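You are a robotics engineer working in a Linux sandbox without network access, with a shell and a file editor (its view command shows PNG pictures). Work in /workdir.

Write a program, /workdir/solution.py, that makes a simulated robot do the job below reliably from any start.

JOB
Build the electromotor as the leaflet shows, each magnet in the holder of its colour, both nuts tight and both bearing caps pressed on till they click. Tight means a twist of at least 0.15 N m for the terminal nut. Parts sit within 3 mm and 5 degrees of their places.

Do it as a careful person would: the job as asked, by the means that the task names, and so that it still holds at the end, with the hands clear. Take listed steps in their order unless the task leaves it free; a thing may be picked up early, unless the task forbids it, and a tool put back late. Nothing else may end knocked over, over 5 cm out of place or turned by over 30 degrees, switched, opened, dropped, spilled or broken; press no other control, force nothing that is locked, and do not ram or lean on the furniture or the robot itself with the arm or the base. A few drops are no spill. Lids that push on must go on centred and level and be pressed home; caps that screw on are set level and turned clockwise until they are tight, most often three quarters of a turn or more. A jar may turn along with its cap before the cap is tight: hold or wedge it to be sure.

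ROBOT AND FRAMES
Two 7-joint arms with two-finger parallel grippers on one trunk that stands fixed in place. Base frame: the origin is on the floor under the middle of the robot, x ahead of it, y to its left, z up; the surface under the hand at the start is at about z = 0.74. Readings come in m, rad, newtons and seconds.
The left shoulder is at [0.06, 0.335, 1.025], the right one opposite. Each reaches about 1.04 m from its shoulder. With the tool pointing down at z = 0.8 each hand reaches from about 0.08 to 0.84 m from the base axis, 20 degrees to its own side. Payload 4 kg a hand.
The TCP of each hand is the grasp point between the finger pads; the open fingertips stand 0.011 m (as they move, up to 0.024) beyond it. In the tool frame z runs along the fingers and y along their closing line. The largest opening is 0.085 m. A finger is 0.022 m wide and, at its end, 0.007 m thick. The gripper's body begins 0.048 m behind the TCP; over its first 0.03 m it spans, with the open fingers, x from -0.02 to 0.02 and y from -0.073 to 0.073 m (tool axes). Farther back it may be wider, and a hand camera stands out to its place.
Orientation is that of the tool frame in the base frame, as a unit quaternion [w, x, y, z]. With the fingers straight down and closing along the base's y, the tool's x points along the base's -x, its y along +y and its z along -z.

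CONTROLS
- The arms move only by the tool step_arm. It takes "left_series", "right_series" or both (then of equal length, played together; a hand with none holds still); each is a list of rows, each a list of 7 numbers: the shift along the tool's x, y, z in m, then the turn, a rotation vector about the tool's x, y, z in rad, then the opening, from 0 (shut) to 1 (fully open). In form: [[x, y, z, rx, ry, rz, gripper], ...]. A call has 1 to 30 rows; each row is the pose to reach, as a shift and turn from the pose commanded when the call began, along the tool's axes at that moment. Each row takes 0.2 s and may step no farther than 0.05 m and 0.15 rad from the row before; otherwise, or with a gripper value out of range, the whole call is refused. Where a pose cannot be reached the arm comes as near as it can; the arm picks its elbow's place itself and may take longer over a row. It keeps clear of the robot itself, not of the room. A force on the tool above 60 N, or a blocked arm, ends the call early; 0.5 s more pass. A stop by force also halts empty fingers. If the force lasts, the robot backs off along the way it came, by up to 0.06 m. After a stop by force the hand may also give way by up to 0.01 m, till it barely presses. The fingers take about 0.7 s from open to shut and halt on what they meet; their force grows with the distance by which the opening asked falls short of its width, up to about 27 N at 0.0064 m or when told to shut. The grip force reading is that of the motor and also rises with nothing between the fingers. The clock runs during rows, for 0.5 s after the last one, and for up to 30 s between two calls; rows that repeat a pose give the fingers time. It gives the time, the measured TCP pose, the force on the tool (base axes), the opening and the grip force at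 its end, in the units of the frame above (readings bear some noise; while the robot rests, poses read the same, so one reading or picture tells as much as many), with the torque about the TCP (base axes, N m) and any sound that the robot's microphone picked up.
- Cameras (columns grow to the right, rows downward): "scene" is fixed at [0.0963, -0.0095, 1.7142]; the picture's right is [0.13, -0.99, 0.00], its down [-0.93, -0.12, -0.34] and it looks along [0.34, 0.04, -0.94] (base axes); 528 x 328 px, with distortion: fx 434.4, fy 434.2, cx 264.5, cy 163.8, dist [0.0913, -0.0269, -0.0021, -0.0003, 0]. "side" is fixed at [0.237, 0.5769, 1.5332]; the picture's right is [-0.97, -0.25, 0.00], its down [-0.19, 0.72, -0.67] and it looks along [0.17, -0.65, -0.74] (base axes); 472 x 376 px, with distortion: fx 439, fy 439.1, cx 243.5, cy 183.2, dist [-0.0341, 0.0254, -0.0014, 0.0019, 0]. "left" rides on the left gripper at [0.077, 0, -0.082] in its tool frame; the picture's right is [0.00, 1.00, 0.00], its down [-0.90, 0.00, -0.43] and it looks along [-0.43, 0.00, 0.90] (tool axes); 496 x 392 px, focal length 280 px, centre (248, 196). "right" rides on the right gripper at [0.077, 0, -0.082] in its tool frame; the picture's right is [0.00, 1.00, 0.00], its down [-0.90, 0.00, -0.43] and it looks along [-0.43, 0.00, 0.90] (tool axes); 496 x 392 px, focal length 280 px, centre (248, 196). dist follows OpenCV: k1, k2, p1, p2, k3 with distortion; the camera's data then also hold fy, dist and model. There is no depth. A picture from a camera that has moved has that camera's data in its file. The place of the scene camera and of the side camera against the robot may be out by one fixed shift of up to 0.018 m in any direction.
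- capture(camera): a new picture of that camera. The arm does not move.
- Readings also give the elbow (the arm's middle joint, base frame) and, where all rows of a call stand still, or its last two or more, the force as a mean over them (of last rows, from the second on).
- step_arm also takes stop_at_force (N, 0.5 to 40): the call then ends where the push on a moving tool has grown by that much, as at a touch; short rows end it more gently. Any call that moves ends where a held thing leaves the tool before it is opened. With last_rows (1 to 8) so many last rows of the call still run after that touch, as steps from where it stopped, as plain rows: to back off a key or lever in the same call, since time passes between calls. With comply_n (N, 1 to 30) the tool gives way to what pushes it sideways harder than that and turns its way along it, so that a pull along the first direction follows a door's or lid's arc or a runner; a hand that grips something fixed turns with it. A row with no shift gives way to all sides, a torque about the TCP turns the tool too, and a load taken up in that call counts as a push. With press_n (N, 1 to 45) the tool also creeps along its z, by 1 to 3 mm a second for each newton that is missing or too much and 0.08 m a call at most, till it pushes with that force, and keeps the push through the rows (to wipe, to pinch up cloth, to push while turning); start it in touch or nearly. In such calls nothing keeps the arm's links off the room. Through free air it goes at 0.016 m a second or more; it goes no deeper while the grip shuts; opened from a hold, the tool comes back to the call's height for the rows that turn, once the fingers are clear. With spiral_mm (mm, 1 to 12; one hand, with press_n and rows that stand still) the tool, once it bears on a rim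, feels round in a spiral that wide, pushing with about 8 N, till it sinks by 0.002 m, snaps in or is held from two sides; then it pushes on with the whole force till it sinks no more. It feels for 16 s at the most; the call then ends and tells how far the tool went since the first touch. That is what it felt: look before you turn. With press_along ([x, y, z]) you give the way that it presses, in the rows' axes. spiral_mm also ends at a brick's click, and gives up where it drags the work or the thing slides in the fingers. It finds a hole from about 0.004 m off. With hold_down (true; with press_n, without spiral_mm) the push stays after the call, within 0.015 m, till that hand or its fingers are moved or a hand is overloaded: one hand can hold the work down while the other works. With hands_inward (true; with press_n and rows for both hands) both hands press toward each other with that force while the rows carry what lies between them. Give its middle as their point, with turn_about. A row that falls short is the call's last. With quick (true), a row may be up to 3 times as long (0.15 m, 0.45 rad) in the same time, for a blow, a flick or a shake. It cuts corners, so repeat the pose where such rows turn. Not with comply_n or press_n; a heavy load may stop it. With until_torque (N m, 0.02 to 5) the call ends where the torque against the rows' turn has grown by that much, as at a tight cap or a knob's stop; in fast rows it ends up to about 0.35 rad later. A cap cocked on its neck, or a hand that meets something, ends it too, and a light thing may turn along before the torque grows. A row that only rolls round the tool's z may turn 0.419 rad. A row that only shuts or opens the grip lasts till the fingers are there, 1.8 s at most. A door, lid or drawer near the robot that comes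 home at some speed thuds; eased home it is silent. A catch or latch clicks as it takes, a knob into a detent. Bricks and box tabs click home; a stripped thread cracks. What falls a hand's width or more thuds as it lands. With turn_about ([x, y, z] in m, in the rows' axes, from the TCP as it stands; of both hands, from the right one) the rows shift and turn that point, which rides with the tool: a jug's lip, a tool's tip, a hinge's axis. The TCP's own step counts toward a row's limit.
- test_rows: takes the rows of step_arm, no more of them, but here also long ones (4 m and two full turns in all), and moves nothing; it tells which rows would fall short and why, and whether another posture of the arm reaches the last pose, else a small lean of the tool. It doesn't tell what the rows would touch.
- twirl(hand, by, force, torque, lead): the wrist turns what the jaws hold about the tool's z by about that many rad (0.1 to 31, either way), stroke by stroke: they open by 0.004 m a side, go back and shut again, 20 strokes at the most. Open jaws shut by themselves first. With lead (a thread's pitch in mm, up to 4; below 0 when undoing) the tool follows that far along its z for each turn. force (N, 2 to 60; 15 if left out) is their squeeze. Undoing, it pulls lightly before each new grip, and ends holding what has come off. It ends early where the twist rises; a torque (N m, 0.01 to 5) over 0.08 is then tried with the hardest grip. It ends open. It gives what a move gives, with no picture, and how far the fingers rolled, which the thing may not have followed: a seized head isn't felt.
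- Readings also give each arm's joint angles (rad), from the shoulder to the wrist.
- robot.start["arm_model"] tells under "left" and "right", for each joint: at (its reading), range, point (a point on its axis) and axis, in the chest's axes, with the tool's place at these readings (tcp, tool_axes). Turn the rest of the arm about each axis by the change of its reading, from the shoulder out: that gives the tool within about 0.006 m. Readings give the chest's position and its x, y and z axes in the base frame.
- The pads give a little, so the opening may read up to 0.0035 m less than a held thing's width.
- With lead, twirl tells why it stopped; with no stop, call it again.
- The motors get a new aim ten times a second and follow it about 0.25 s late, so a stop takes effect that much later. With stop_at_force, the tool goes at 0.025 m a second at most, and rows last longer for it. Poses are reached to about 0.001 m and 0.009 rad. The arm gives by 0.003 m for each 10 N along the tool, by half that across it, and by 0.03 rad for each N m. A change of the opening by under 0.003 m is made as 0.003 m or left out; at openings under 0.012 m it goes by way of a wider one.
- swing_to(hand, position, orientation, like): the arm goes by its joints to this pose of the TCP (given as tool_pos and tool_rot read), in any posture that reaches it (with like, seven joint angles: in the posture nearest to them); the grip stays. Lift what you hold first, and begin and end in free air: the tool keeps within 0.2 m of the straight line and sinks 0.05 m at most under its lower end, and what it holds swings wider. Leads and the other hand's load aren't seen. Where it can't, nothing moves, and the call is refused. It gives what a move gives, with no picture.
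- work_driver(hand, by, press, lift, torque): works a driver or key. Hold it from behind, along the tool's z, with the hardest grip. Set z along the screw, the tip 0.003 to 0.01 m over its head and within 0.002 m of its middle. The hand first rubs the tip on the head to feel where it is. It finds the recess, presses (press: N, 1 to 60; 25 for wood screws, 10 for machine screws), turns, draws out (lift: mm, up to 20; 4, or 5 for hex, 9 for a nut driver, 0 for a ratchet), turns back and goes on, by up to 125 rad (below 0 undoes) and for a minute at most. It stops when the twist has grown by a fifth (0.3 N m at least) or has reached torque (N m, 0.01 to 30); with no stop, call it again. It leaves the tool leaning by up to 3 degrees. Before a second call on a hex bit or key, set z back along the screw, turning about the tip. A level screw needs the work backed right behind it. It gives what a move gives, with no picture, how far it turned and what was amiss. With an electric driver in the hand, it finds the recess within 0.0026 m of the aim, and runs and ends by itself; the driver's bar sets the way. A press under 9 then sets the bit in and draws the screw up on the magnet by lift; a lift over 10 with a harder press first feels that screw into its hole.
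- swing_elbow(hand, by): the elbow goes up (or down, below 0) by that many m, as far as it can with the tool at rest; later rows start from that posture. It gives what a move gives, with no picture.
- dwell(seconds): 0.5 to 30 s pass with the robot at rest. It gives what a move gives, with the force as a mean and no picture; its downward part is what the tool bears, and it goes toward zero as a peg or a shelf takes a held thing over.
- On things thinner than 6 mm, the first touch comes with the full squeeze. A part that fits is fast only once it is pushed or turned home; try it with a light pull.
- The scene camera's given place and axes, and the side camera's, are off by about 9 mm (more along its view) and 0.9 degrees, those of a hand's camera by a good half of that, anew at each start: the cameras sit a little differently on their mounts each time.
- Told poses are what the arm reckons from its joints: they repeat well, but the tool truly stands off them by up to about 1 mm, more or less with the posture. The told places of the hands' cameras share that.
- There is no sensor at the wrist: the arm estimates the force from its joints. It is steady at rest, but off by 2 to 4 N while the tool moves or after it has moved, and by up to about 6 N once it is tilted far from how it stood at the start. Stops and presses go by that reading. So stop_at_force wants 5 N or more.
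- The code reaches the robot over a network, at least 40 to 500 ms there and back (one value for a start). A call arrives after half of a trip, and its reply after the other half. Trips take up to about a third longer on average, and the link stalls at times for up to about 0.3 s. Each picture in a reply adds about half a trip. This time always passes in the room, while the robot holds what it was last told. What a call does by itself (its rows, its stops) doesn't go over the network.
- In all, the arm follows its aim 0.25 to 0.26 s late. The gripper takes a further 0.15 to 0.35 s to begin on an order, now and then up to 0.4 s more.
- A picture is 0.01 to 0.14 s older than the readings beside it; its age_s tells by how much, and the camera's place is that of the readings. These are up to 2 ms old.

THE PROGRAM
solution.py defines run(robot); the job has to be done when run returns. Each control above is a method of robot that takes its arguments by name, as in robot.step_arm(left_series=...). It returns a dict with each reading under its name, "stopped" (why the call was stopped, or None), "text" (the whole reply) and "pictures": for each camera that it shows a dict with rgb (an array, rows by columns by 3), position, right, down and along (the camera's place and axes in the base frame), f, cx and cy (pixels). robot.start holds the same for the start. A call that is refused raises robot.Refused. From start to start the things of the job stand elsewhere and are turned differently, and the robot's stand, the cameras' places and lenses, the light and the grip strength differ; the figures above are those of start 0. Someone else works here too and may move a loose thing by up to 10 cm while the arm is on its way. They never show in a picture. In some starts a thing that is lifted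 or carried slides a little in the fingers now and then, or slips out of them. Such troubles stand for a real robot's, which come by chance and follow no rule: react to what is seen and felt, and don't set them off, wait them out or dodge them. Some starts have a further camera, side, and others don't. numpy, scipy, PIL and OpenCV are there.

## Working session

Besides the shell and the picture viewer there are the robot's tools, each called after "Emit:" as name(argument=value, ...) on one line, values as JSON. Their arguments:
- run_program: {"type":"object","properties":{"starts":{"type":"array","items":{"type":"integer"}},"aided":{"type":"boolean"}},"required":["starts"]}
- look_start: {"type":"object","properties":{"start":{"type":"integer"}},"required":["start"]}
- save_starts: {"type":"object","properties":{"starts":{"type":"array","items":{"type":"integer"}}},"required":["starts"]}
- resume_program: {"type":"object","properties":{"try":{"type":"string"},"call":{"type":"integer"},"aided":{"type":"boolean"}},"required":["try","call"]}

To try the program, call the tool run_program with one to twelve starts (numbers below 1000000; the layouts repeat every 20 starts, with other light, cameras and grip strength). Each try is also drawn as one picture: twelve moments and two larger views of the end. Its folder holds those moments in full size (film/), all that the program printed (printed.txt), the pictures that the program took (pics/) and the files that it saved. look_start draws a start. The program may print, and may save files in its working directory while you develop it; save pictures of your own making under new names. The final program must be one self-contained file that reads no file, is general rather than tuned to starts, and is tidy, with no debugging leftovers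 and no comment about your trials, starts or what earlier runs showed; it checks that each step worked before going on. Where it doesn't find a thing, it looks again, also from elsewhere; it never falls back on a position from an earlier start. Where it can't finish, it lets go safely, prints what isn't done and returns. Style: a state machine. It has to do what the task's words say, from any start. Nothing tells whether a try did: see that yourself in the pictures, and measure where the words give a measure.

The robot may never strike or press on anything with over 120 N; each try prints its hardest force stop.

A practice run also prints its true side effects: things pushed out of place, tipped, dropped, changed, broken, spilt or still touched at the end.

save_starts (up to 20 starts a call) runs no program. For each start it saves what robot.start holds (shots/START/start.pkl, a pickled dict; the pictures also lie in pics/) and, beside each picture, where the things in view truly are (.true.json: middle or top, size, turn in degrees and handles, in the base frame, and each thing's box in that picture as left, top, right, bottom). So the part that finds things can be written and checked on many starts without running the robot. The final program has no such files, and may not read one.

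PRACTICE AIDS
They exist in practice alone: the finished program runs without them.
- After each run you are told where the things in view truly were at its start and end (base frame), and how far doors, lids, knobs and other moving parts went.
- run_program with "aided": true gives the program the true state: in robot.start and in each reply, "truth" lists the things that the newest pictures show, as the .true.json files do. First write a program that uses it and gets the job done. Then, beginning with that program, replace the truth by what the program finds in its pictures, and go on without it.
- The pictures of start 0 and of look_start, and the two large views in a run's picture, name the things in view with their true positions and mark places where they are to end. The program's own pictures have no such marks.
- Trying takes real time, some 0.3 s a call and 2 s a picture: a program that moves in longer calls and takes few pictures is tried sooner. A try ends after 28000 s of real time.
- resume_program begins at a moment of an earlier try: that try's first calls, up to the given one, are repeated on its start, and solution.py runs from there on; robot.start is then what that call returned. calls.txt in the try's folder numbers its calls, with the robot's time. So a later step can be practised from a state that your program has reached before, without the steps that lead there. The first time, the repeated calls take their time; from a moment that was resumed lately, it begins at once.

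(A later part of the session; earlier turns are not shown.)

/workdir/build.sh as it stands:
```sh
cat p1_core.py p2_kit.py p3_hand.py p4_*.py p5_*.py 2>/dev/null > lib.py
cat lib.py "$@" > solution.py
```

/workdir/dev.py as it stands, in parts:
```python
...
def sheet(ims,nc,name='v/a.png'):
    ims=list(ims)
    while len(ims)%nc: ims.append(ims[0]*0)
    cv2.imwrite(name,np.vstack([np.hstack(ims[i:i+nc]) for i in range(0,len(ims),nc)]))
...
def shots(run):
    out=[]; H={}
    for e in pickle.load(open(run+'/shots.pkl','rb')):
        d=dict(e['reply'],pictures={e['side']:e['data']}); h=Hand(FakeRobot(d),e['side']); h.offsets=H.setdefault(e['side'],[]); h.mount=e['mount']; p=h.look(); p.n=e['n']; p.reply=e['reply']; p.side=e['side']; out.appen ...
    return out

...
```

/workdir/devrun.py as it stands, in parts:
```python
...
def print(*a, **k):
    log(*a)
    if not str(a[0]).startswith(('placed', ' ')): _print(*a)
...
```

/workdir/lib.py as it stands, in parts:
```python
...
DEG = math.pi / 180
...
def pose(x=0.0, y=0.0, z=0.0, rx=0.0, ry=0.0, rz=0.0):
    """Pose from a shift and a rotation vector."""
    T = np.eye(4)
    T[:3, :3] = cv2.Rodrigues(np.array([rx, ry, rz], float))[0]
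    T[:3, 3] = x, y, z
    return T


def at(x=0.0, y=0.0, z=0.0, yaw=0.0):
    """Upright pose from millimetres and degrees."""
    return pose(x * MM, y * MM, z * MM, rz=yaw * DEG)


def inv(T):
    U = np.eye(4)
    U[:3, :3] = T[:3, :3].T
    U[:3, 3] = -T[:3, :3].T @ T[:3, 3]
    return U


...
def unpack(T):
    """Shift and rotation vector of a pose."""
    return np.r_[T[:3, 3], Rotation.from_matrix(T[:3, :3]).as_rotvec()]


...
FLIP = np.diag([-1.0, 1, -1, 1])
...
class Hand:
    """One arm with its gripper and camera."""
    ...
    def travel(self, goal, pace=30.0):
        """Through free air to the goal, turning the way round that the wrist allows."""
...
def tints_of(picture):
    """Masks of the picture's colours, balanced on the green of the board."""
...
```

View /workdir/v/a.png

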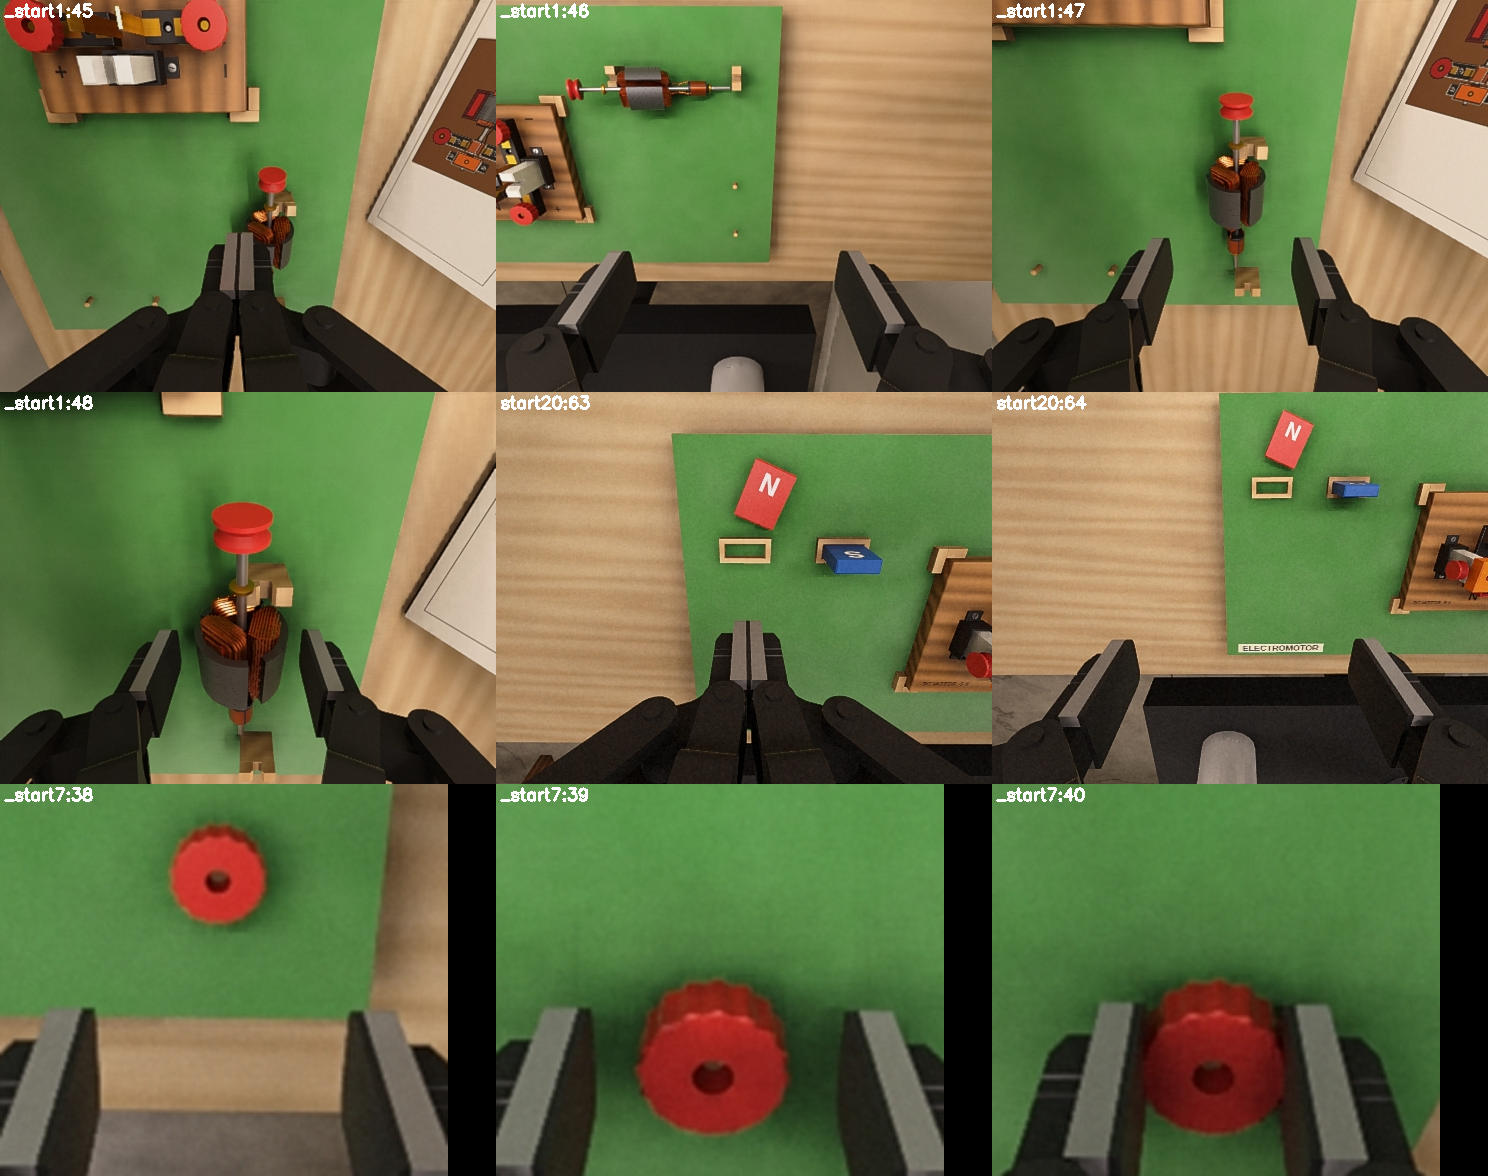

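```bash
cd /workdir && cat > t15.py <<'E'
from dev import *
COL=dict(green=(0,140,0),blue=(255,80,0),red=(0,0,255),gold=(0,220,255),black=(30,30,30),white=(255,255,255),wood=(90,120,160))
def tintmap(p):
    o=np.zeros_like(p.rgb)
    for k,m in tints_of(p).items(): o[m]=COL[k]
    return o
if __name__=='__main__':
    ims=[]
    for run in ('021_start0','021_start3','021_start5','021_start7','021_start14','021_start19'):
        S=shots('runs/'+run); p=S[-7]
        ims+=[p.rgb[:330,50:450,::-1],tintmap(p)[:330,50:450]]
    sheet(ims,4)
E
python3 t15.py; python3 - <<'E'
import pickle
d=pickle.load(open('/workdir/shots/0/start.pkl','rb'))
for s in ('left','right'): print([ (round(j['range'][0],2),round(j['range'][1],2)) for j in d['arm_model'][s]['joints']] if 'joints' in d['arm_model'][s] else d['arm_model'][s])
E
```

```text
{'at': [-0.02793, 0.17279, -0.45413, 1.48091, 0.07679, 1.50412, 2.71503], 'range': [[-3.05433, 3.05433], [-2.19911, 2.19911], [-3.05433, 3.05433], [0.03491, 2.53073], [-3.05433, 3.05433], [-2.04204, 2.04204], [-3.05433, 3.05433]], 'point': [[0.06, 0.33, -0.1284], [0.0599, 0.3354, 0.0], [0.0958, 0.3428, 0.2072], [0.1294, 0.338, 0.415], [0.3162, 0.2463, 0.4018], [0.4125, 0.2026, 0.3949], [0.4127, 0.2025, 0.2275]], 'axis': [[0.0, 0.0, -1.0], [-0.0279, 0.9996, 0.0], [0.1718, 0.0048, 0.9851], [0.4069, 0.9104, -0.0754], [0.909, -0.4117, -0.0654], [0.4127, 0.9109, 0.0011], [0.0016, 0.0005, -1.0]], 'slides': [False, False, False, False, False, False, False], 'tcp': [0.4129, 0.2026, 0.0854], 'tool_axes': [[-1.0, -0.0011, -0.0016], [-0.0011, 1.0, 0.0005], [0.0016, 0.0005, -1.0]]}
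{'at': [-0.42935, 0.55117, -1.07355, 1.48667, 0.48677, 1.39277, 2.474], 'range': [[-3.05433, 3.05433], [-2.19911, 2.19911], [-3.05433, 3.05433], [0.03491, 2.53073], [-3.05433, 3.05433], [-2.04204, 2.04204], [-3.05433, 3.05433]], 'point': [[0.06, -0.33, -0.1284], [0.0578, -0.3349, 0.0], [0.1553, -0.3865, 0.1792], [0.2524, -0.4277, 0.3614], [0.4104, -0.2959, 0.3273], [0.4921, -0.2312, 0.3086], [0.492, -0.2311, 0.1411]], 'axis': [[0.0, 0.0, 1.0], [0.4163, 0.9092, 0.0], [-0.4761, 0.218, -0.8519], [-0.4822, 0.7454, 0.4603], [-0.7727, -0.6095, 0.1774], [-0.6193, 0.7852, -0.0001], [0.0001, 0.0003, 1.0]], 'slides': [False, False, False, False, False, False, False], 'tcp': [0.492, -0.2311, -0.0009], 'tool_axes': [[-1.0, -0.0003, 0.0001], [-0.0003, 1.0, -0.0003], [-0.0001, -0.0003, -1.0]]}
```

View /workdir/v/a.png

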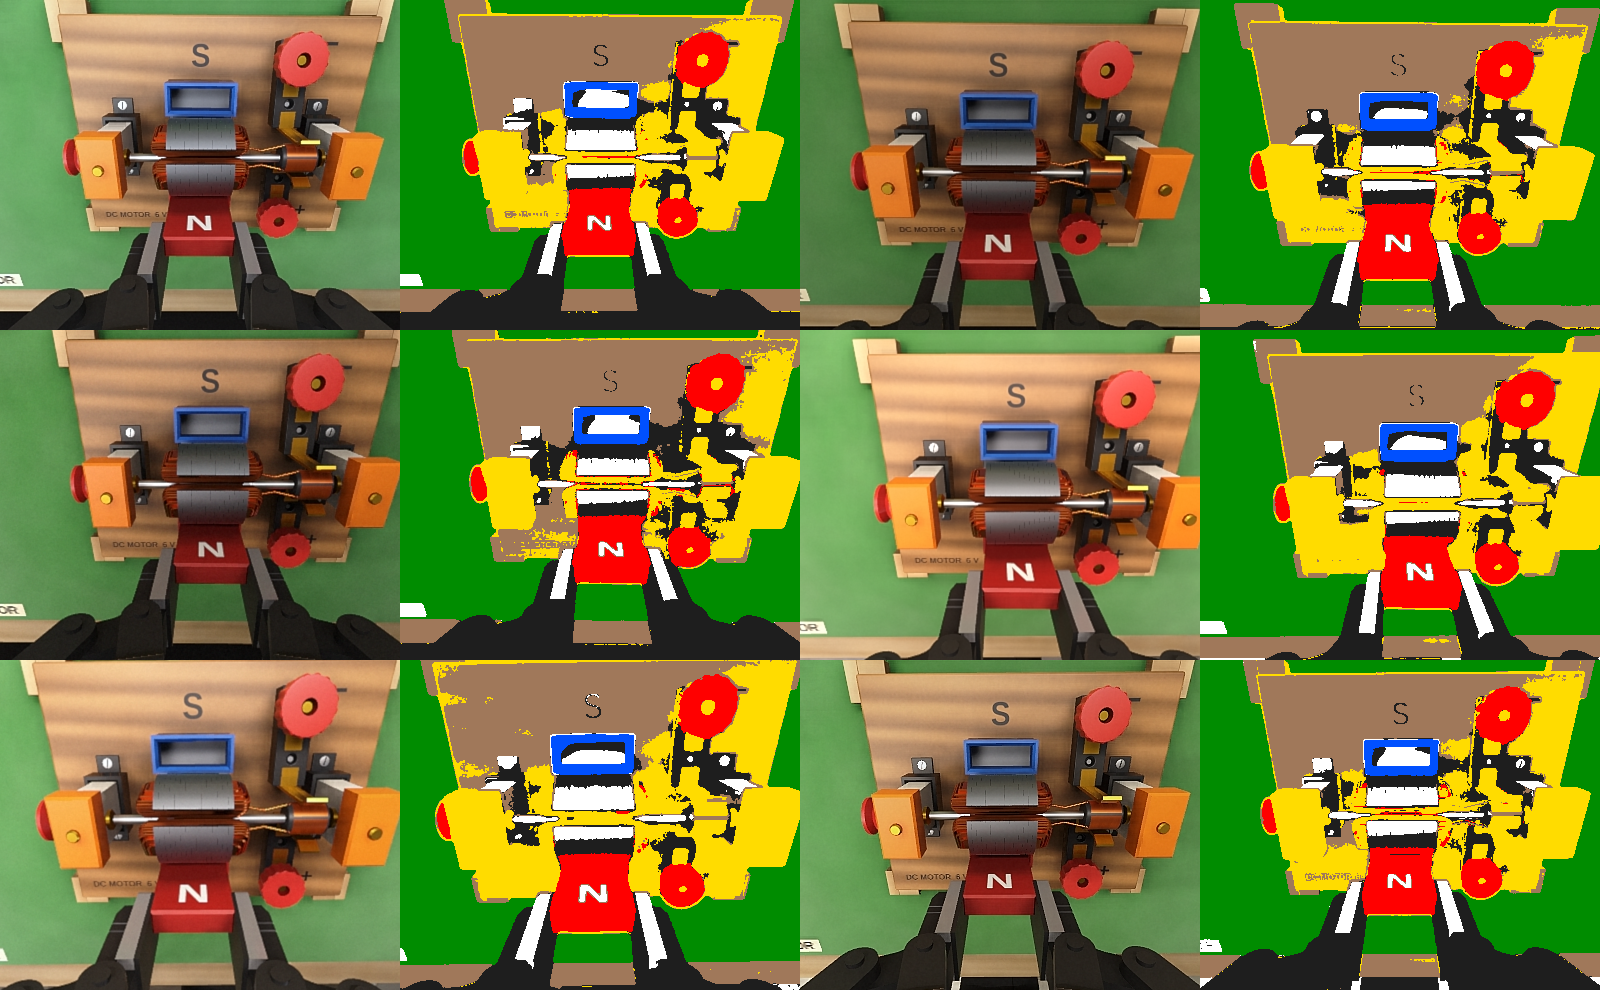

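```bash
cd /workdir
cp p5_job.py p5_job.v2.bak
cat > x2.py <<'E'

def run(robot):
    h = Hand(robot, 'left')
    h.travel(at(445, 305, 985, 180))
    first = True
    for x, y in ((420, 240), (340, 150), (520, 330), (470, 0)):
        for lean in (45, 58):
            line = []
            for direction in range(0, 360, 45):
                res = ''
                for side in (0, 180):
                    goal = at(x, y, 790, direction) @ pose(ry=lean * DEG) @ at(yaw=side)
                    top = at(z=100) @ goal
                    rows = [[*map(float, unpack(FLIP @ inv(h.pose) @ T @ FLIP)), 1.0] for T in (top, goal)]
                    r = robot.test_rows(left_series=rows)
                    if first or (x == 420 and lean == 45 and direction in (180, 0)): _print(direction, side, {k: v for k, v in r.items() if k != 'pictures'})
                    first = False
                    res += '-' if 'short' in r['text'] or 'out of' in r['text'] else '+'
                line.append(res)
            _print(x, y, lean, line)
E
sh build.sh devrun.py x2.py
```

```text
(no output)
```

Emit:
run_program(starts=[0], aided=true)

```text
start 0: the program ran to its end; ended at 58 s after 130 calls; force stops 0; side effects: none; picture: runs/022_start0/film.png
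truly, at the start (base frame, m): bearing post middle [0.34, 0.27, 0.789], turned -90.0 degrees; bearing post middle [0.34, 0.205, 0.789], turned -90.0 degrees; wound armature middle [0.51, -0.173, 0.787], turned 0.0 degrees; red magnet block middle [0.49, 0.275, 0.785], turned -90.0 degrees; blue magnet block middle [0.49, 0.2, 0.785], turned -90.0 degrees; brush holder middle [0.394, -0.115, 0.79], turned -90.0 degrees; brush holder middle [0.394, -0.17, 0.79], turned -90.0 degrees; bearing cap middle [0.41, 0.27, 0.772], turned -90.0 degrees; bearing cap middle [0.41, 0.205, 0.772], turned -90.0 degrees; terminal nut middle [0.33, -0.23, 0.772], turned -90.0 degrees; terminal nut middle [0.395, -0.23, 0.772], turned -90.0 degrees; electromotor leaflet middle [0.727, -0.065, 0.873], turned -97.0 degrees; motor base middle [0.42, 0.035, 0.786], turned -90.0 degrees; electromotor board middle [0.425, 0.025, 0.765], turned -90.0 degrees
truly, at the end (base frame, m): bearing post middle [0.34, 0.27, 0.789], turned -90.0 degrees; bearing post middle [0.34, 0.205, 0.789], turned -90.0 degrees; wound armature middle [0.51, -0.173, 0.787], turned 0.0 degrees; red magnet block middle [0.49, 0.275, 0.785], turned -90.0 degrees; blue magnet block middle [0.49, 0.2, 0.785], turned -90.0 degrees; brush holder middle [0.394, -0.115, 0.79], turned -90.0 degrees; brush holder middle [0.394, -0.17, 0.79], turned -90.0 degrees; bearing cap middle [0.41, 0.27, 0.772], turned -90.0 degrees; bearing cap middle [0.41, 0.205, 0.772], turned -90.0 degrees; terminal nut middle [0.33, -0.23, 0.772], turned -90.0 degrees; terminal nut middle [0.395, -0.23, 0.772], turned -90.0 degrees; motor base middle [0.42, 0.035, 0.786], turned -90.0 degrees; electromotor leaflet middle [0.727, -0.065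, 0.873], turned -97.0 degrees; electromotor board middle [0.425, 0.025, 0.765], turned -90.0 degrees
[{'name': 'bearing post', 'centre': [0.34, 0.27, 0.789], 'size': [0.012, 0.024, 0.048], 'yaw': -90.0, 'tilt': 0, 'foot_top_z': [0.765, 0.813]}, {'name': 'bearing post', 'centre': [0.34, 0.205, 0.789], 'size': [0.012, 0.024, 0.048], 'yaw': -90.0, 'tilt': 0, 'foot_top_z': [0.765, 0.813]}, {'name': 'wound armature', 'centre': [0.51, -0.173, 0.787], 'size': [0.038, 0.037, 0.144], 'yaw': 0.0, 'tilt': 90, 'foot_top_z': [0.765, 0.809]}, {'name': 'red magnet block', 'centre': [0.49, 0.275, 0.785], 'size': [0.03, 0.01, 0.04], 'yaw': -90.0, 'tilt': 0, 'foot_top_z': [0.765, 0.805]}, {'name': 'blue magnet block', 'centre': [0.49, 0.2, 0.785], 'size': [0.03, 0.01, 0.04], 'yaw': -90.0, 'tilt': 0, 'foot_top_z': [0.765, 0.805]}, {'name': 'brush holder', 'centre': [0.394, -0.115, 0.79], 'size': [0.016, 0.045, 0.05], 'yaw': -90.0, 'tilt': 0, 'foot_top_z': [0.765, 0.815]}, {'name': 'brush holder', 'centre': [0.394, -0.17, 0.79], 'size': [0.016, 0.045, 0.05], 'yaw': -90.0, 'tilt': 0, 'foot_top_z': [0.765, 0.815]}, {'name': 'bearing cap', 'centre': [0.41, 0.27, 0.772], 'size': [0.017, 0.029, 0.014], 'yaw': -90.0, 'tilt': 0, 'foot_top_z': [0.765, 0.779]}, {'name': 'bearing cap', 'centre': [0.41, 0.205, 0.772], 'size': [0.017, 0.029, 0.014], 'yaw': -90.0, 'tilt': 0, 'foot_top_z': [0.765, 0.779]}, {'name': 'terminal nut', 'centre': [0.33, -0.23, 0.772], 'size': [0.024, 0.024, 0.014], 'yaw': -90.0, 'tilt': 0, 'foot_top_z': [0.765, 0.779]}, {'name': 'terminal nut', 'centre': [0.395, -0.23, 0.772], 'size': [0.024, 0.024, 0.014], 'yaw': -90.0, 'tilt': 0, 'foot_top_z': [0.765, 0.779]}, {'name': 'motor base', 'centre': [0.42, 0.035, 0.786], 'size': [0.17, 0.13, 0.042], 'yaw': -90.0, 'tilt': 0, 'foot_top_z':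 [0.765, 0.807]}, {'name': 'electromotor leaflet', 'centre': [0.727, -0.065, 0.873], 'size': [0.42, 0.193, 0.265], 'yaw': -97.0, 'tilt': 0, 'foot_top_z': [0.74, 1.005]}, {'name': 'electromotor board', 'centre': [0.425, 0.025, 0.765], 'size': [0.6, 0.29, 0.051], 'yaw': -90.0, 'tilt': 0, 'foot_top_z': [0.74, 0.791]}]}
420 240 45 ['++', '++', '++', '--', '--', '++', '++', '++']
420 240 58 ['++', '++', '++', '--', '--', '++', '++', '++']
340 150 45 ['++', '++', '++', '--', '--', '++', '++', '++']
340 150 58 ['++', '++', '++', '--', '--', '++', '++', '++']
520 330 45 ['++', '++', '++', '++', '++', '++', '++', '++']
520 330 58 ['--', '++', '++', '++', '--', '++', '++', '++']
470 0 45 ['+-', '++', '++', '++', '++', '++', '--', '--']
470 0 58 ['--', '++', '++', '++', '++', '++', '--', '--']
```

```bash
cd /workdir && cat build.sh && wc -l p*.py devrun.py && cat p1_core.py
```

```text
cat p1_core.py p2_kit.py p3_hand.py p4_*.py p5_*.py 2>/dev/null > lib.py
cat lib.py "$@" > solution.py
  311 p1_core.py
   98 p2_kit.py
  168 p3_hand.py
  254 p4_see.py
  390 p5_job.py
  113 devrun.py
 1334 total
import functools
import math

import cv2
import numpy as np
from scipy.ndimage import binary_fill_holes, map_coordinates
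from scipy.spatial.transform import Rotation

MM = 0.001
DEG = math.pi / 180


# ---------------------------------------------------------------- poses (4 x 4 matrices)

def pose(x=0.0, y=0.0, z=0.0, rx=0.0, ry=0.0, rz=0.0):
    """Pose from a shift and a rotation vector."""
    T = np.eye(4)
    T[:3, :3] = cv2.Rodrigues(np.array([rx, ry, rz], float))[0]
    T[:3, 3] = x, y, z
    return T


def at(x=0.0, y=0.0, z=0.0, yaw=0.0):
    """Upright pose from millimetres and degrees."""
    return pose(x * MM, y * MM, z * MM, rz=yaw * DEG)


def inv(T):
    U = np.eye(4)
    U[:3, :3] = T[:3, :3].T
    U[:3, 3] = -T[:3, :3].T @ T[:3, 3]
    return U


def carry(T, points):
    return np.asarray(points) @ T[:3, :3].T + T[:3, 3]


def unpack(T):
    """Shift and rotation vector of a pose."""
    return np.r_[T[:3, 3], Rotation.from_matrix(T[:3, :3]).as_rotvec()]


def yaw_of(T):
    return math.atan2(T[1, 0], T[0, 0])


def wrap(angle, period=2 * math.pi):
    return (angle + period / 2) % period - period / 2


# ---------------------------------------------------------------- shapes (given in mm)

def rect(length, width, z, x=0.0, y=0.0, cut=0.0):
    """Level rectangle, anticlockwise, its corners cut off by `cut`."""
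    a, b = length / 2, width / 2
    ring = [(a, b), (-a, b), (-a, -b), (a, -b)]
    if cut:
        ring = [(a, b - cut), (a - cut, b), (cut - a, b), (-a, b - cut),
                (-a, cut - b), (cut - a, -b), (a - cut, -b), (a, cut - b)]
    return np.array([(x + u, y + v, z) for u, v in ring])


def circle(diameter, z, x=0.0, y=0.0, corners=20):
    t = np.arange(corners) * 2 * math.pi / corners
    return np.c_[x + diameter / 2 * np.cos(t), y + diameter / 2 * np.sin(t), np.full(corners, z)]


def box(length, width, z0, z1, x=0.0, y=0.0, bevel=0.0):
    """A convex body is a stack of rings with the same number of corners."""
    if not bevel:
        return np.array([rect(length, width, z0, x, y), rect(length, width, z1, x, y)])
    small = length - 2 * bevel, width - 2 * bevel
    return np.array([rect(*small, z0, x, y, 0.05), rect(length, width, z0 + bevel, x, y, bevel),
                     rect(length, width, z1 - bevel, x, y, bevel), rect(*small, z1, x, y, 0.05)])


def rod(diameter, z0, z1, x=0.0, y=0.0, corners=20):
    return np.array([circle(diameter, z0, x, y, corners), circle(diameter, z1, x, y, corners)])


def along_y(body):
    """Lays an upright body down: its z becomes y."""
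    return body[..., [1, 2, 0]]


def along_edges(edges, spacing):
    """Evenly spaced points on edges, and the number of the edge that each lies on."""
    span = edges[:, 1] - edges[:, 0]
    length = np.linalg.norm(span, axis=1)
    count = np.where(length < 0.5 * MM, 0, np.clip(np.round(length / (spacing * MM)), 1, 24)).astype(int)
    edge = np.repeat(np.arange(len(count)), count)
    share = np.concatenate([[]] + [(np.arange(n) + 0.5) / n for n in count if n])
    return edges[edge, 0] + share[:, None] * span[edge], edge


class Shape:
    """Convex bodies and level marks on them, with points along all their edges.

    `screens` are bodies that take up room and hide what is behind them, but whose edges are not
    looked for in pictures.
    """

    def __init__(self, bodies=(), marks=(), screens=(), spacing=1.5):
        self.hulls, self.corners = [], []
        edges = [edge for body in bodies for edge in self._add(np.asarray(body) * MM)]
        solid = np.array(edges + [edge for body in screens for edge in self._add(np.asarray(body) * MM)])
        self.cloud = np.concatenate([along_edges(solid, 4)[0], *self.corners])
        self.middle = (self.cloud.min(0) + self.cloud.max(0)) / 2
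        self.radius = np.linalg.norm(self.cloud - self.middle, axis=1).max()
        for ring in marks:
            edges += [(a * MM, b * MM, (0, 0, 1), (0, 0, 1.01)) for a, b in zip(ring, np.roll(ring, -1, 0))]
        self.edges = np.array(edges, float).reshape(-1, 4, 3)
        self.points, self.edge = along_edges(self.edges, spacing)
        span = self.edges[self.edge, 1] - self.edges[self.edge, 0]
        self.tangents = span / np.linalg.norm(span, axis=1, keepdims=True)
        self.faces = self.edges[self.edge, 2:]
        agree = (self.faces[:, 0] * self.faces[:, 1]).sum(1)
        self.crease = (agree < 0.4) | (agree > 1.005)

    def _add(self, rings):
        middle = rings.reshape(-1, 3).mean(0)
        following = np.roll(rings, -1, 1)
        sides = np.cross(following[1:] - rings[:-1], rings[1:] - following[:-1])
        ends = np.cross(rings[[0, -1]], following[[0, -1]]).sum(1)[:, None].repeat(rings.shape[1], 1)
        normals = np.concatenate([ends[:1], sides, ends[1:]])
        anchors = np.concatenate([rings[:1], rings])
        normals /= np.linalg.norm(normals, axis=2, keepdims=True)
        normals *= np.sign(((anchors - middle) * normals).sum(2, keepdims=True))
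        planes = np.concatenate([normals, (normals * anchors).sum(2, keepdims=True)], 2).reshape(-1, 4)
        radius = np.linalg.norm(rings - middle, axis=2).max()
        self.hulls.append((np.unique(planes.round(7), axis=0), middle, radius))
        self.corners.append(rings.reshape(-1, 3))
        layers, corners = rings.shape[:2]
        edges = [(rings[i, j], following[i, j], normals[i, j], normals[i + 1, j])
                 for i in range(layers) for j in range(corners)]
        return edges + [(rings[i, j], rings[i + 1, j], normals[i + 1, j], normals[i + 1, j - 1])
                        for i in range(layers - 1) for j in range(corners)]

    def meets(self, eye, points, margin):
        """What share of the way from the eye to each point is free of the bodies, grown by `margin`."""
        rays = points - eye
        unit = rays / np.linalg.norm(rays, axis=1, keepdims=True)
        free = np.ones(len(points))
        for planes, middle, radius in self.hulls:
            near = np.flatnonzero(np.linalg.norm(np.cross(unit, middle - eye), axis=1) < radius + 2 * abs(margin))
            rate = rays[near] @ planes[:, :3].T
            rate[np.abs(rate) < 1e-12] = 1e-12
            t = (planes[:, 3] + margin - planes[:, :3] @ eye) / rate
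            enter, leave = np.where(rate < 0, t, 0).max(1, initial=0), np.where(rate > 0, t, 1).min(1, initial=1)
            free[near] = np.minimum(free[near], np.where(enter < leave, enter, 1))
        return free

    def hides(self, eye, points, margin):
        return self.meets(eye, points, margin) < 1

    def outline(self, eye):
        """Indices of the points that lie on an edge that shows from the eye."""
        front = ((eye - self.points)[:, None] * self.faces).sum(2) > 0
        index = np.flatnonzero((front[:, 0] != front[:, 1]) | (front.all(1) & self.crease))
        return index[~self.hides(eye, self.points[index], -0.02 * MM)]

    def distance(self, points, limit):
        """About how far the nearest point lies outside the bodies, up to `limit`."""
        for planes, middle, radius in self.hulls:
            near = points[np.linalg.norm(points - middle, axis=1) < radius + limit]
            limit = min(limit, (near @ planes[:, :3].T - planes[:, 3]).max(1).min(initial=limit))
        return limit


def clearance(shape, place, others, limit=8.0):
    """The gap in mm, up to `limit`, between a shape at a place and other shapes at theirs."""
    gap = limit * MM
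    for other, other_place in others:
        between = inv(other_place) @ place
        if np.linalg.norm(carry(between, shape.middle) - other.middle) < shape.radius + other.radius + gap:
            gap = other.distance(carry(between, shape.cloud), gap)
            gap = shape.distance(carry(inv(between), other.cloud), gap)
    return gap / MM


# ---------------------------------------------------------------- fitting shapes to pictures

class Picture:
    """A pinhole picture that can be searched for edges."""

    def __init__(self, data):
        self.rgb = np.ascontiguousarray(data["rgb"])
        self.f, self.centre = data["f"], np.array([data["cx"], data["cy"]]) - 0.5
        self.smooth = cv2.GaussianBlur(self.rgb.astype(np.float32), (0, 0), 0.6)
        self.size = np.array(self.rgb.shape[1::-1])
        self.told = np.eye(4)
        axes = np.c_[data["right"], data["down"], data["along"]]
        self.told[:3, :3] = Rotation.from_matrix(axes).as_matrix()
        self.told[:3, 3] = data["position"]

    def project(self, points):
        """Pixels of points that are given in the camera's frame."""
        return self.centre + self.f * points[..., :2] / np.maximum(points[..., 2:], 1e-3)

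    def inside(self, pixels, border=3):
        return ((pixels >= border) & (pixels < self.size - border)).all(-1)

    def colours(self, pixels):
        where = np.moveaxis(pixels[..., ::-1], -1, 0)
        return np.stack([map_coordinates(self.smooth[..., c], where, order=1, mode="nearest")
                         for c in range(3)], -1)

    def slopes(self):
        """The change of each colour at each pixel, to the right and downward."""
        return np.stack(np.gradient(self.smooth, axis=(1, 0)), -1)

    def contrast(self, pixels, normals, reach):
        """Offsets along the normals, and the colour change per pixel at each of them."""
        offsets = np.arange(-math.ceil(2 * reach) - 2, math.ceil(2 * reach) + 3) / 2
        line = pixels[:, None] + offsets[None, :, None] * normals[:, None]
        beside = (normals[:, ::-1] * [1, -1])[:, None]
        profile = sum(self.colours(line + side * beside) for side in (-1, 0, 1)) / 3
        return offsets[1:-1], np.linalg.norm(profile[:, 2:] - profile[:, :-2], axis=2)

    def edges_near(self, pixels, normals, reach):
        """Offset along each normal to the likeliest edge, and that edge's strength (0 for none)."""
        offsets, change = self.contrast(pixels, normals, reach)
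        before, here, after = change[:, :-2], change[:, 1:-1], change[:, 2:]
        peaks = np.where((here >= before) & (here > after) & (here > 5), here, 0)
        best = np.argmax(np.sqrt(peaks) * np.exp(-(offsets[1:-1] / reach) ** 2), 1)
        pick = np.arange(len(best)), best
        bend = np.minimum(before[pick] - 2 * here[pick] + after[pick], -1e-6)
        fine = np.clip(0.25 * (before[pick] - after[pick]) / bend, -0.25, 0.25)
        return offsets[1:-1][best] + fine, peaks[pick]


class Sight:
    """The edges of one shape as they should show in one picture.

    `seen` is the shape's pose in the camera's frame; `others` lists shapes that may be in the
    way, with their poses in that frame.
    """

    def __init__(self, picture, shape, seen, others=()):
        self.picture = picture
        index = shape.outline(inv(seen)[:3, 3])
        self.whole = len(index)
        points = carry(seen, shape.points[index])
        keep = picture.inside(picture.project(points)) & (points[:, 2] > 0.02)
        for other, other_seen in others:
            back = inv(other_seen)
            keep &= ~other.hides(back[:3, 3], carry(back, points), 0.5 * MM)
        self.index, points = index[keep], points[keep]
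        self.points = shape.points[self.index]
        self.pixels = picture.project(points)
        ahead = picture.project(points + 0.1 * MM * shape.tangents[self.index] @ seen[:3, :3].T) - self.pixels
        self.normals = ahead[:, ::-1] * [1, -1] / np.maximum(np.linalg.norm(ahead, axis=1, keepdims=True), 1e-9)
        self.offsets = self.weights = np.zeros(len(points))

    def match(self, reach):
        """Pairs each point with an edge of the picture."""
        self.offsets, strength = self.picture.edges_near(self.pixels, self.normals, reach)
        self.weights = np.minimum(strength / 25, 1)
        return self

    def slide(self, reach):
        """Pairs the points with the picture by the one shift that puts most of them on edges."""
        steps = np.arange(-reach, reach + 0.5)
        shifts = np.stack(np.meshgrid(steps, steps), -1).reshape(-1, 2)
        offsets, change = self.picture.contrast(self.pixels, self.normals, 1.5 * reach)
        column = np.rint(2 * (shifts @ self.normals.T - offsets[0])).astype(int)
        worth = np.sqrt(np.minimum(change, 60))[np.arange(len(self.pixels)), column].sum(1)
        self.offsets = self.normals @ shifts[np.argmax(worth)]
        self.weights = np.ones(len(self.pixels))
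        return self

    def misfit(self, seen):
        moved = self.picture.project(carry(seen, self.points)) - self.pixels
        return (moved * self.normals).sum(1) - self.offsets

    def support(self):
        """Share of the points that lie on an edge of the picture."""
        if len(self.pixels) < 12:
            return 0.0
        self.match(2)
        return float(np.mean((self.weights > 0.25) & (np.abs(self.offsets) < 1)))


def fit(scene, spread, reaches=(4, 3, 2, 1.5), slide=0):
    """Finds the numbers that lay a scene's edges on those of its pictures.

    `scene(numbers)` lists the arguments of a Sight for each shape and picture. The numbers start
    at zero, and `spread` tells how far each is expected to stray from there.
    """
    spread = np.asarray(spread, float)
    free = np.flatnonzero(spread)
    numbers = np.zeros(len(spread))
    for reach in ([0] if slide else []) + list(reaches):
        sights = [Sight(*term) for term in scene(numbers)]
        sights = [s.match(reach) if reach else s.slide(slide) for s in sights]
        weights = np.concatenate([s.weights for s in sights])

        def misfit(values):
            return np.concatenate([s.misfit(term[2]) for s, term in zip(sights, scene(values))])

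        error = misfit(numbers)
        slope = np.stack([(misfit(numbers + 1e-5 * np.eye(len(spread))[k]) - error) / 1e-5 * spread[k]
                          for k in free], 1)
        step = np.zeros(len(free))
        for _ in range(5):
            trust = weights / (1 + ((error + slope @ step) / (reach / 3 or 5)) ** 2)
            step = -np.linalg.solve(slope.T @ (slope * trust[:, None]) + np.eye(len(free)),
                                    slope.T @ (error * trust) + numbers[free] / spread[free])
        numbers[free] += step * spread[free]
    return numbers
```

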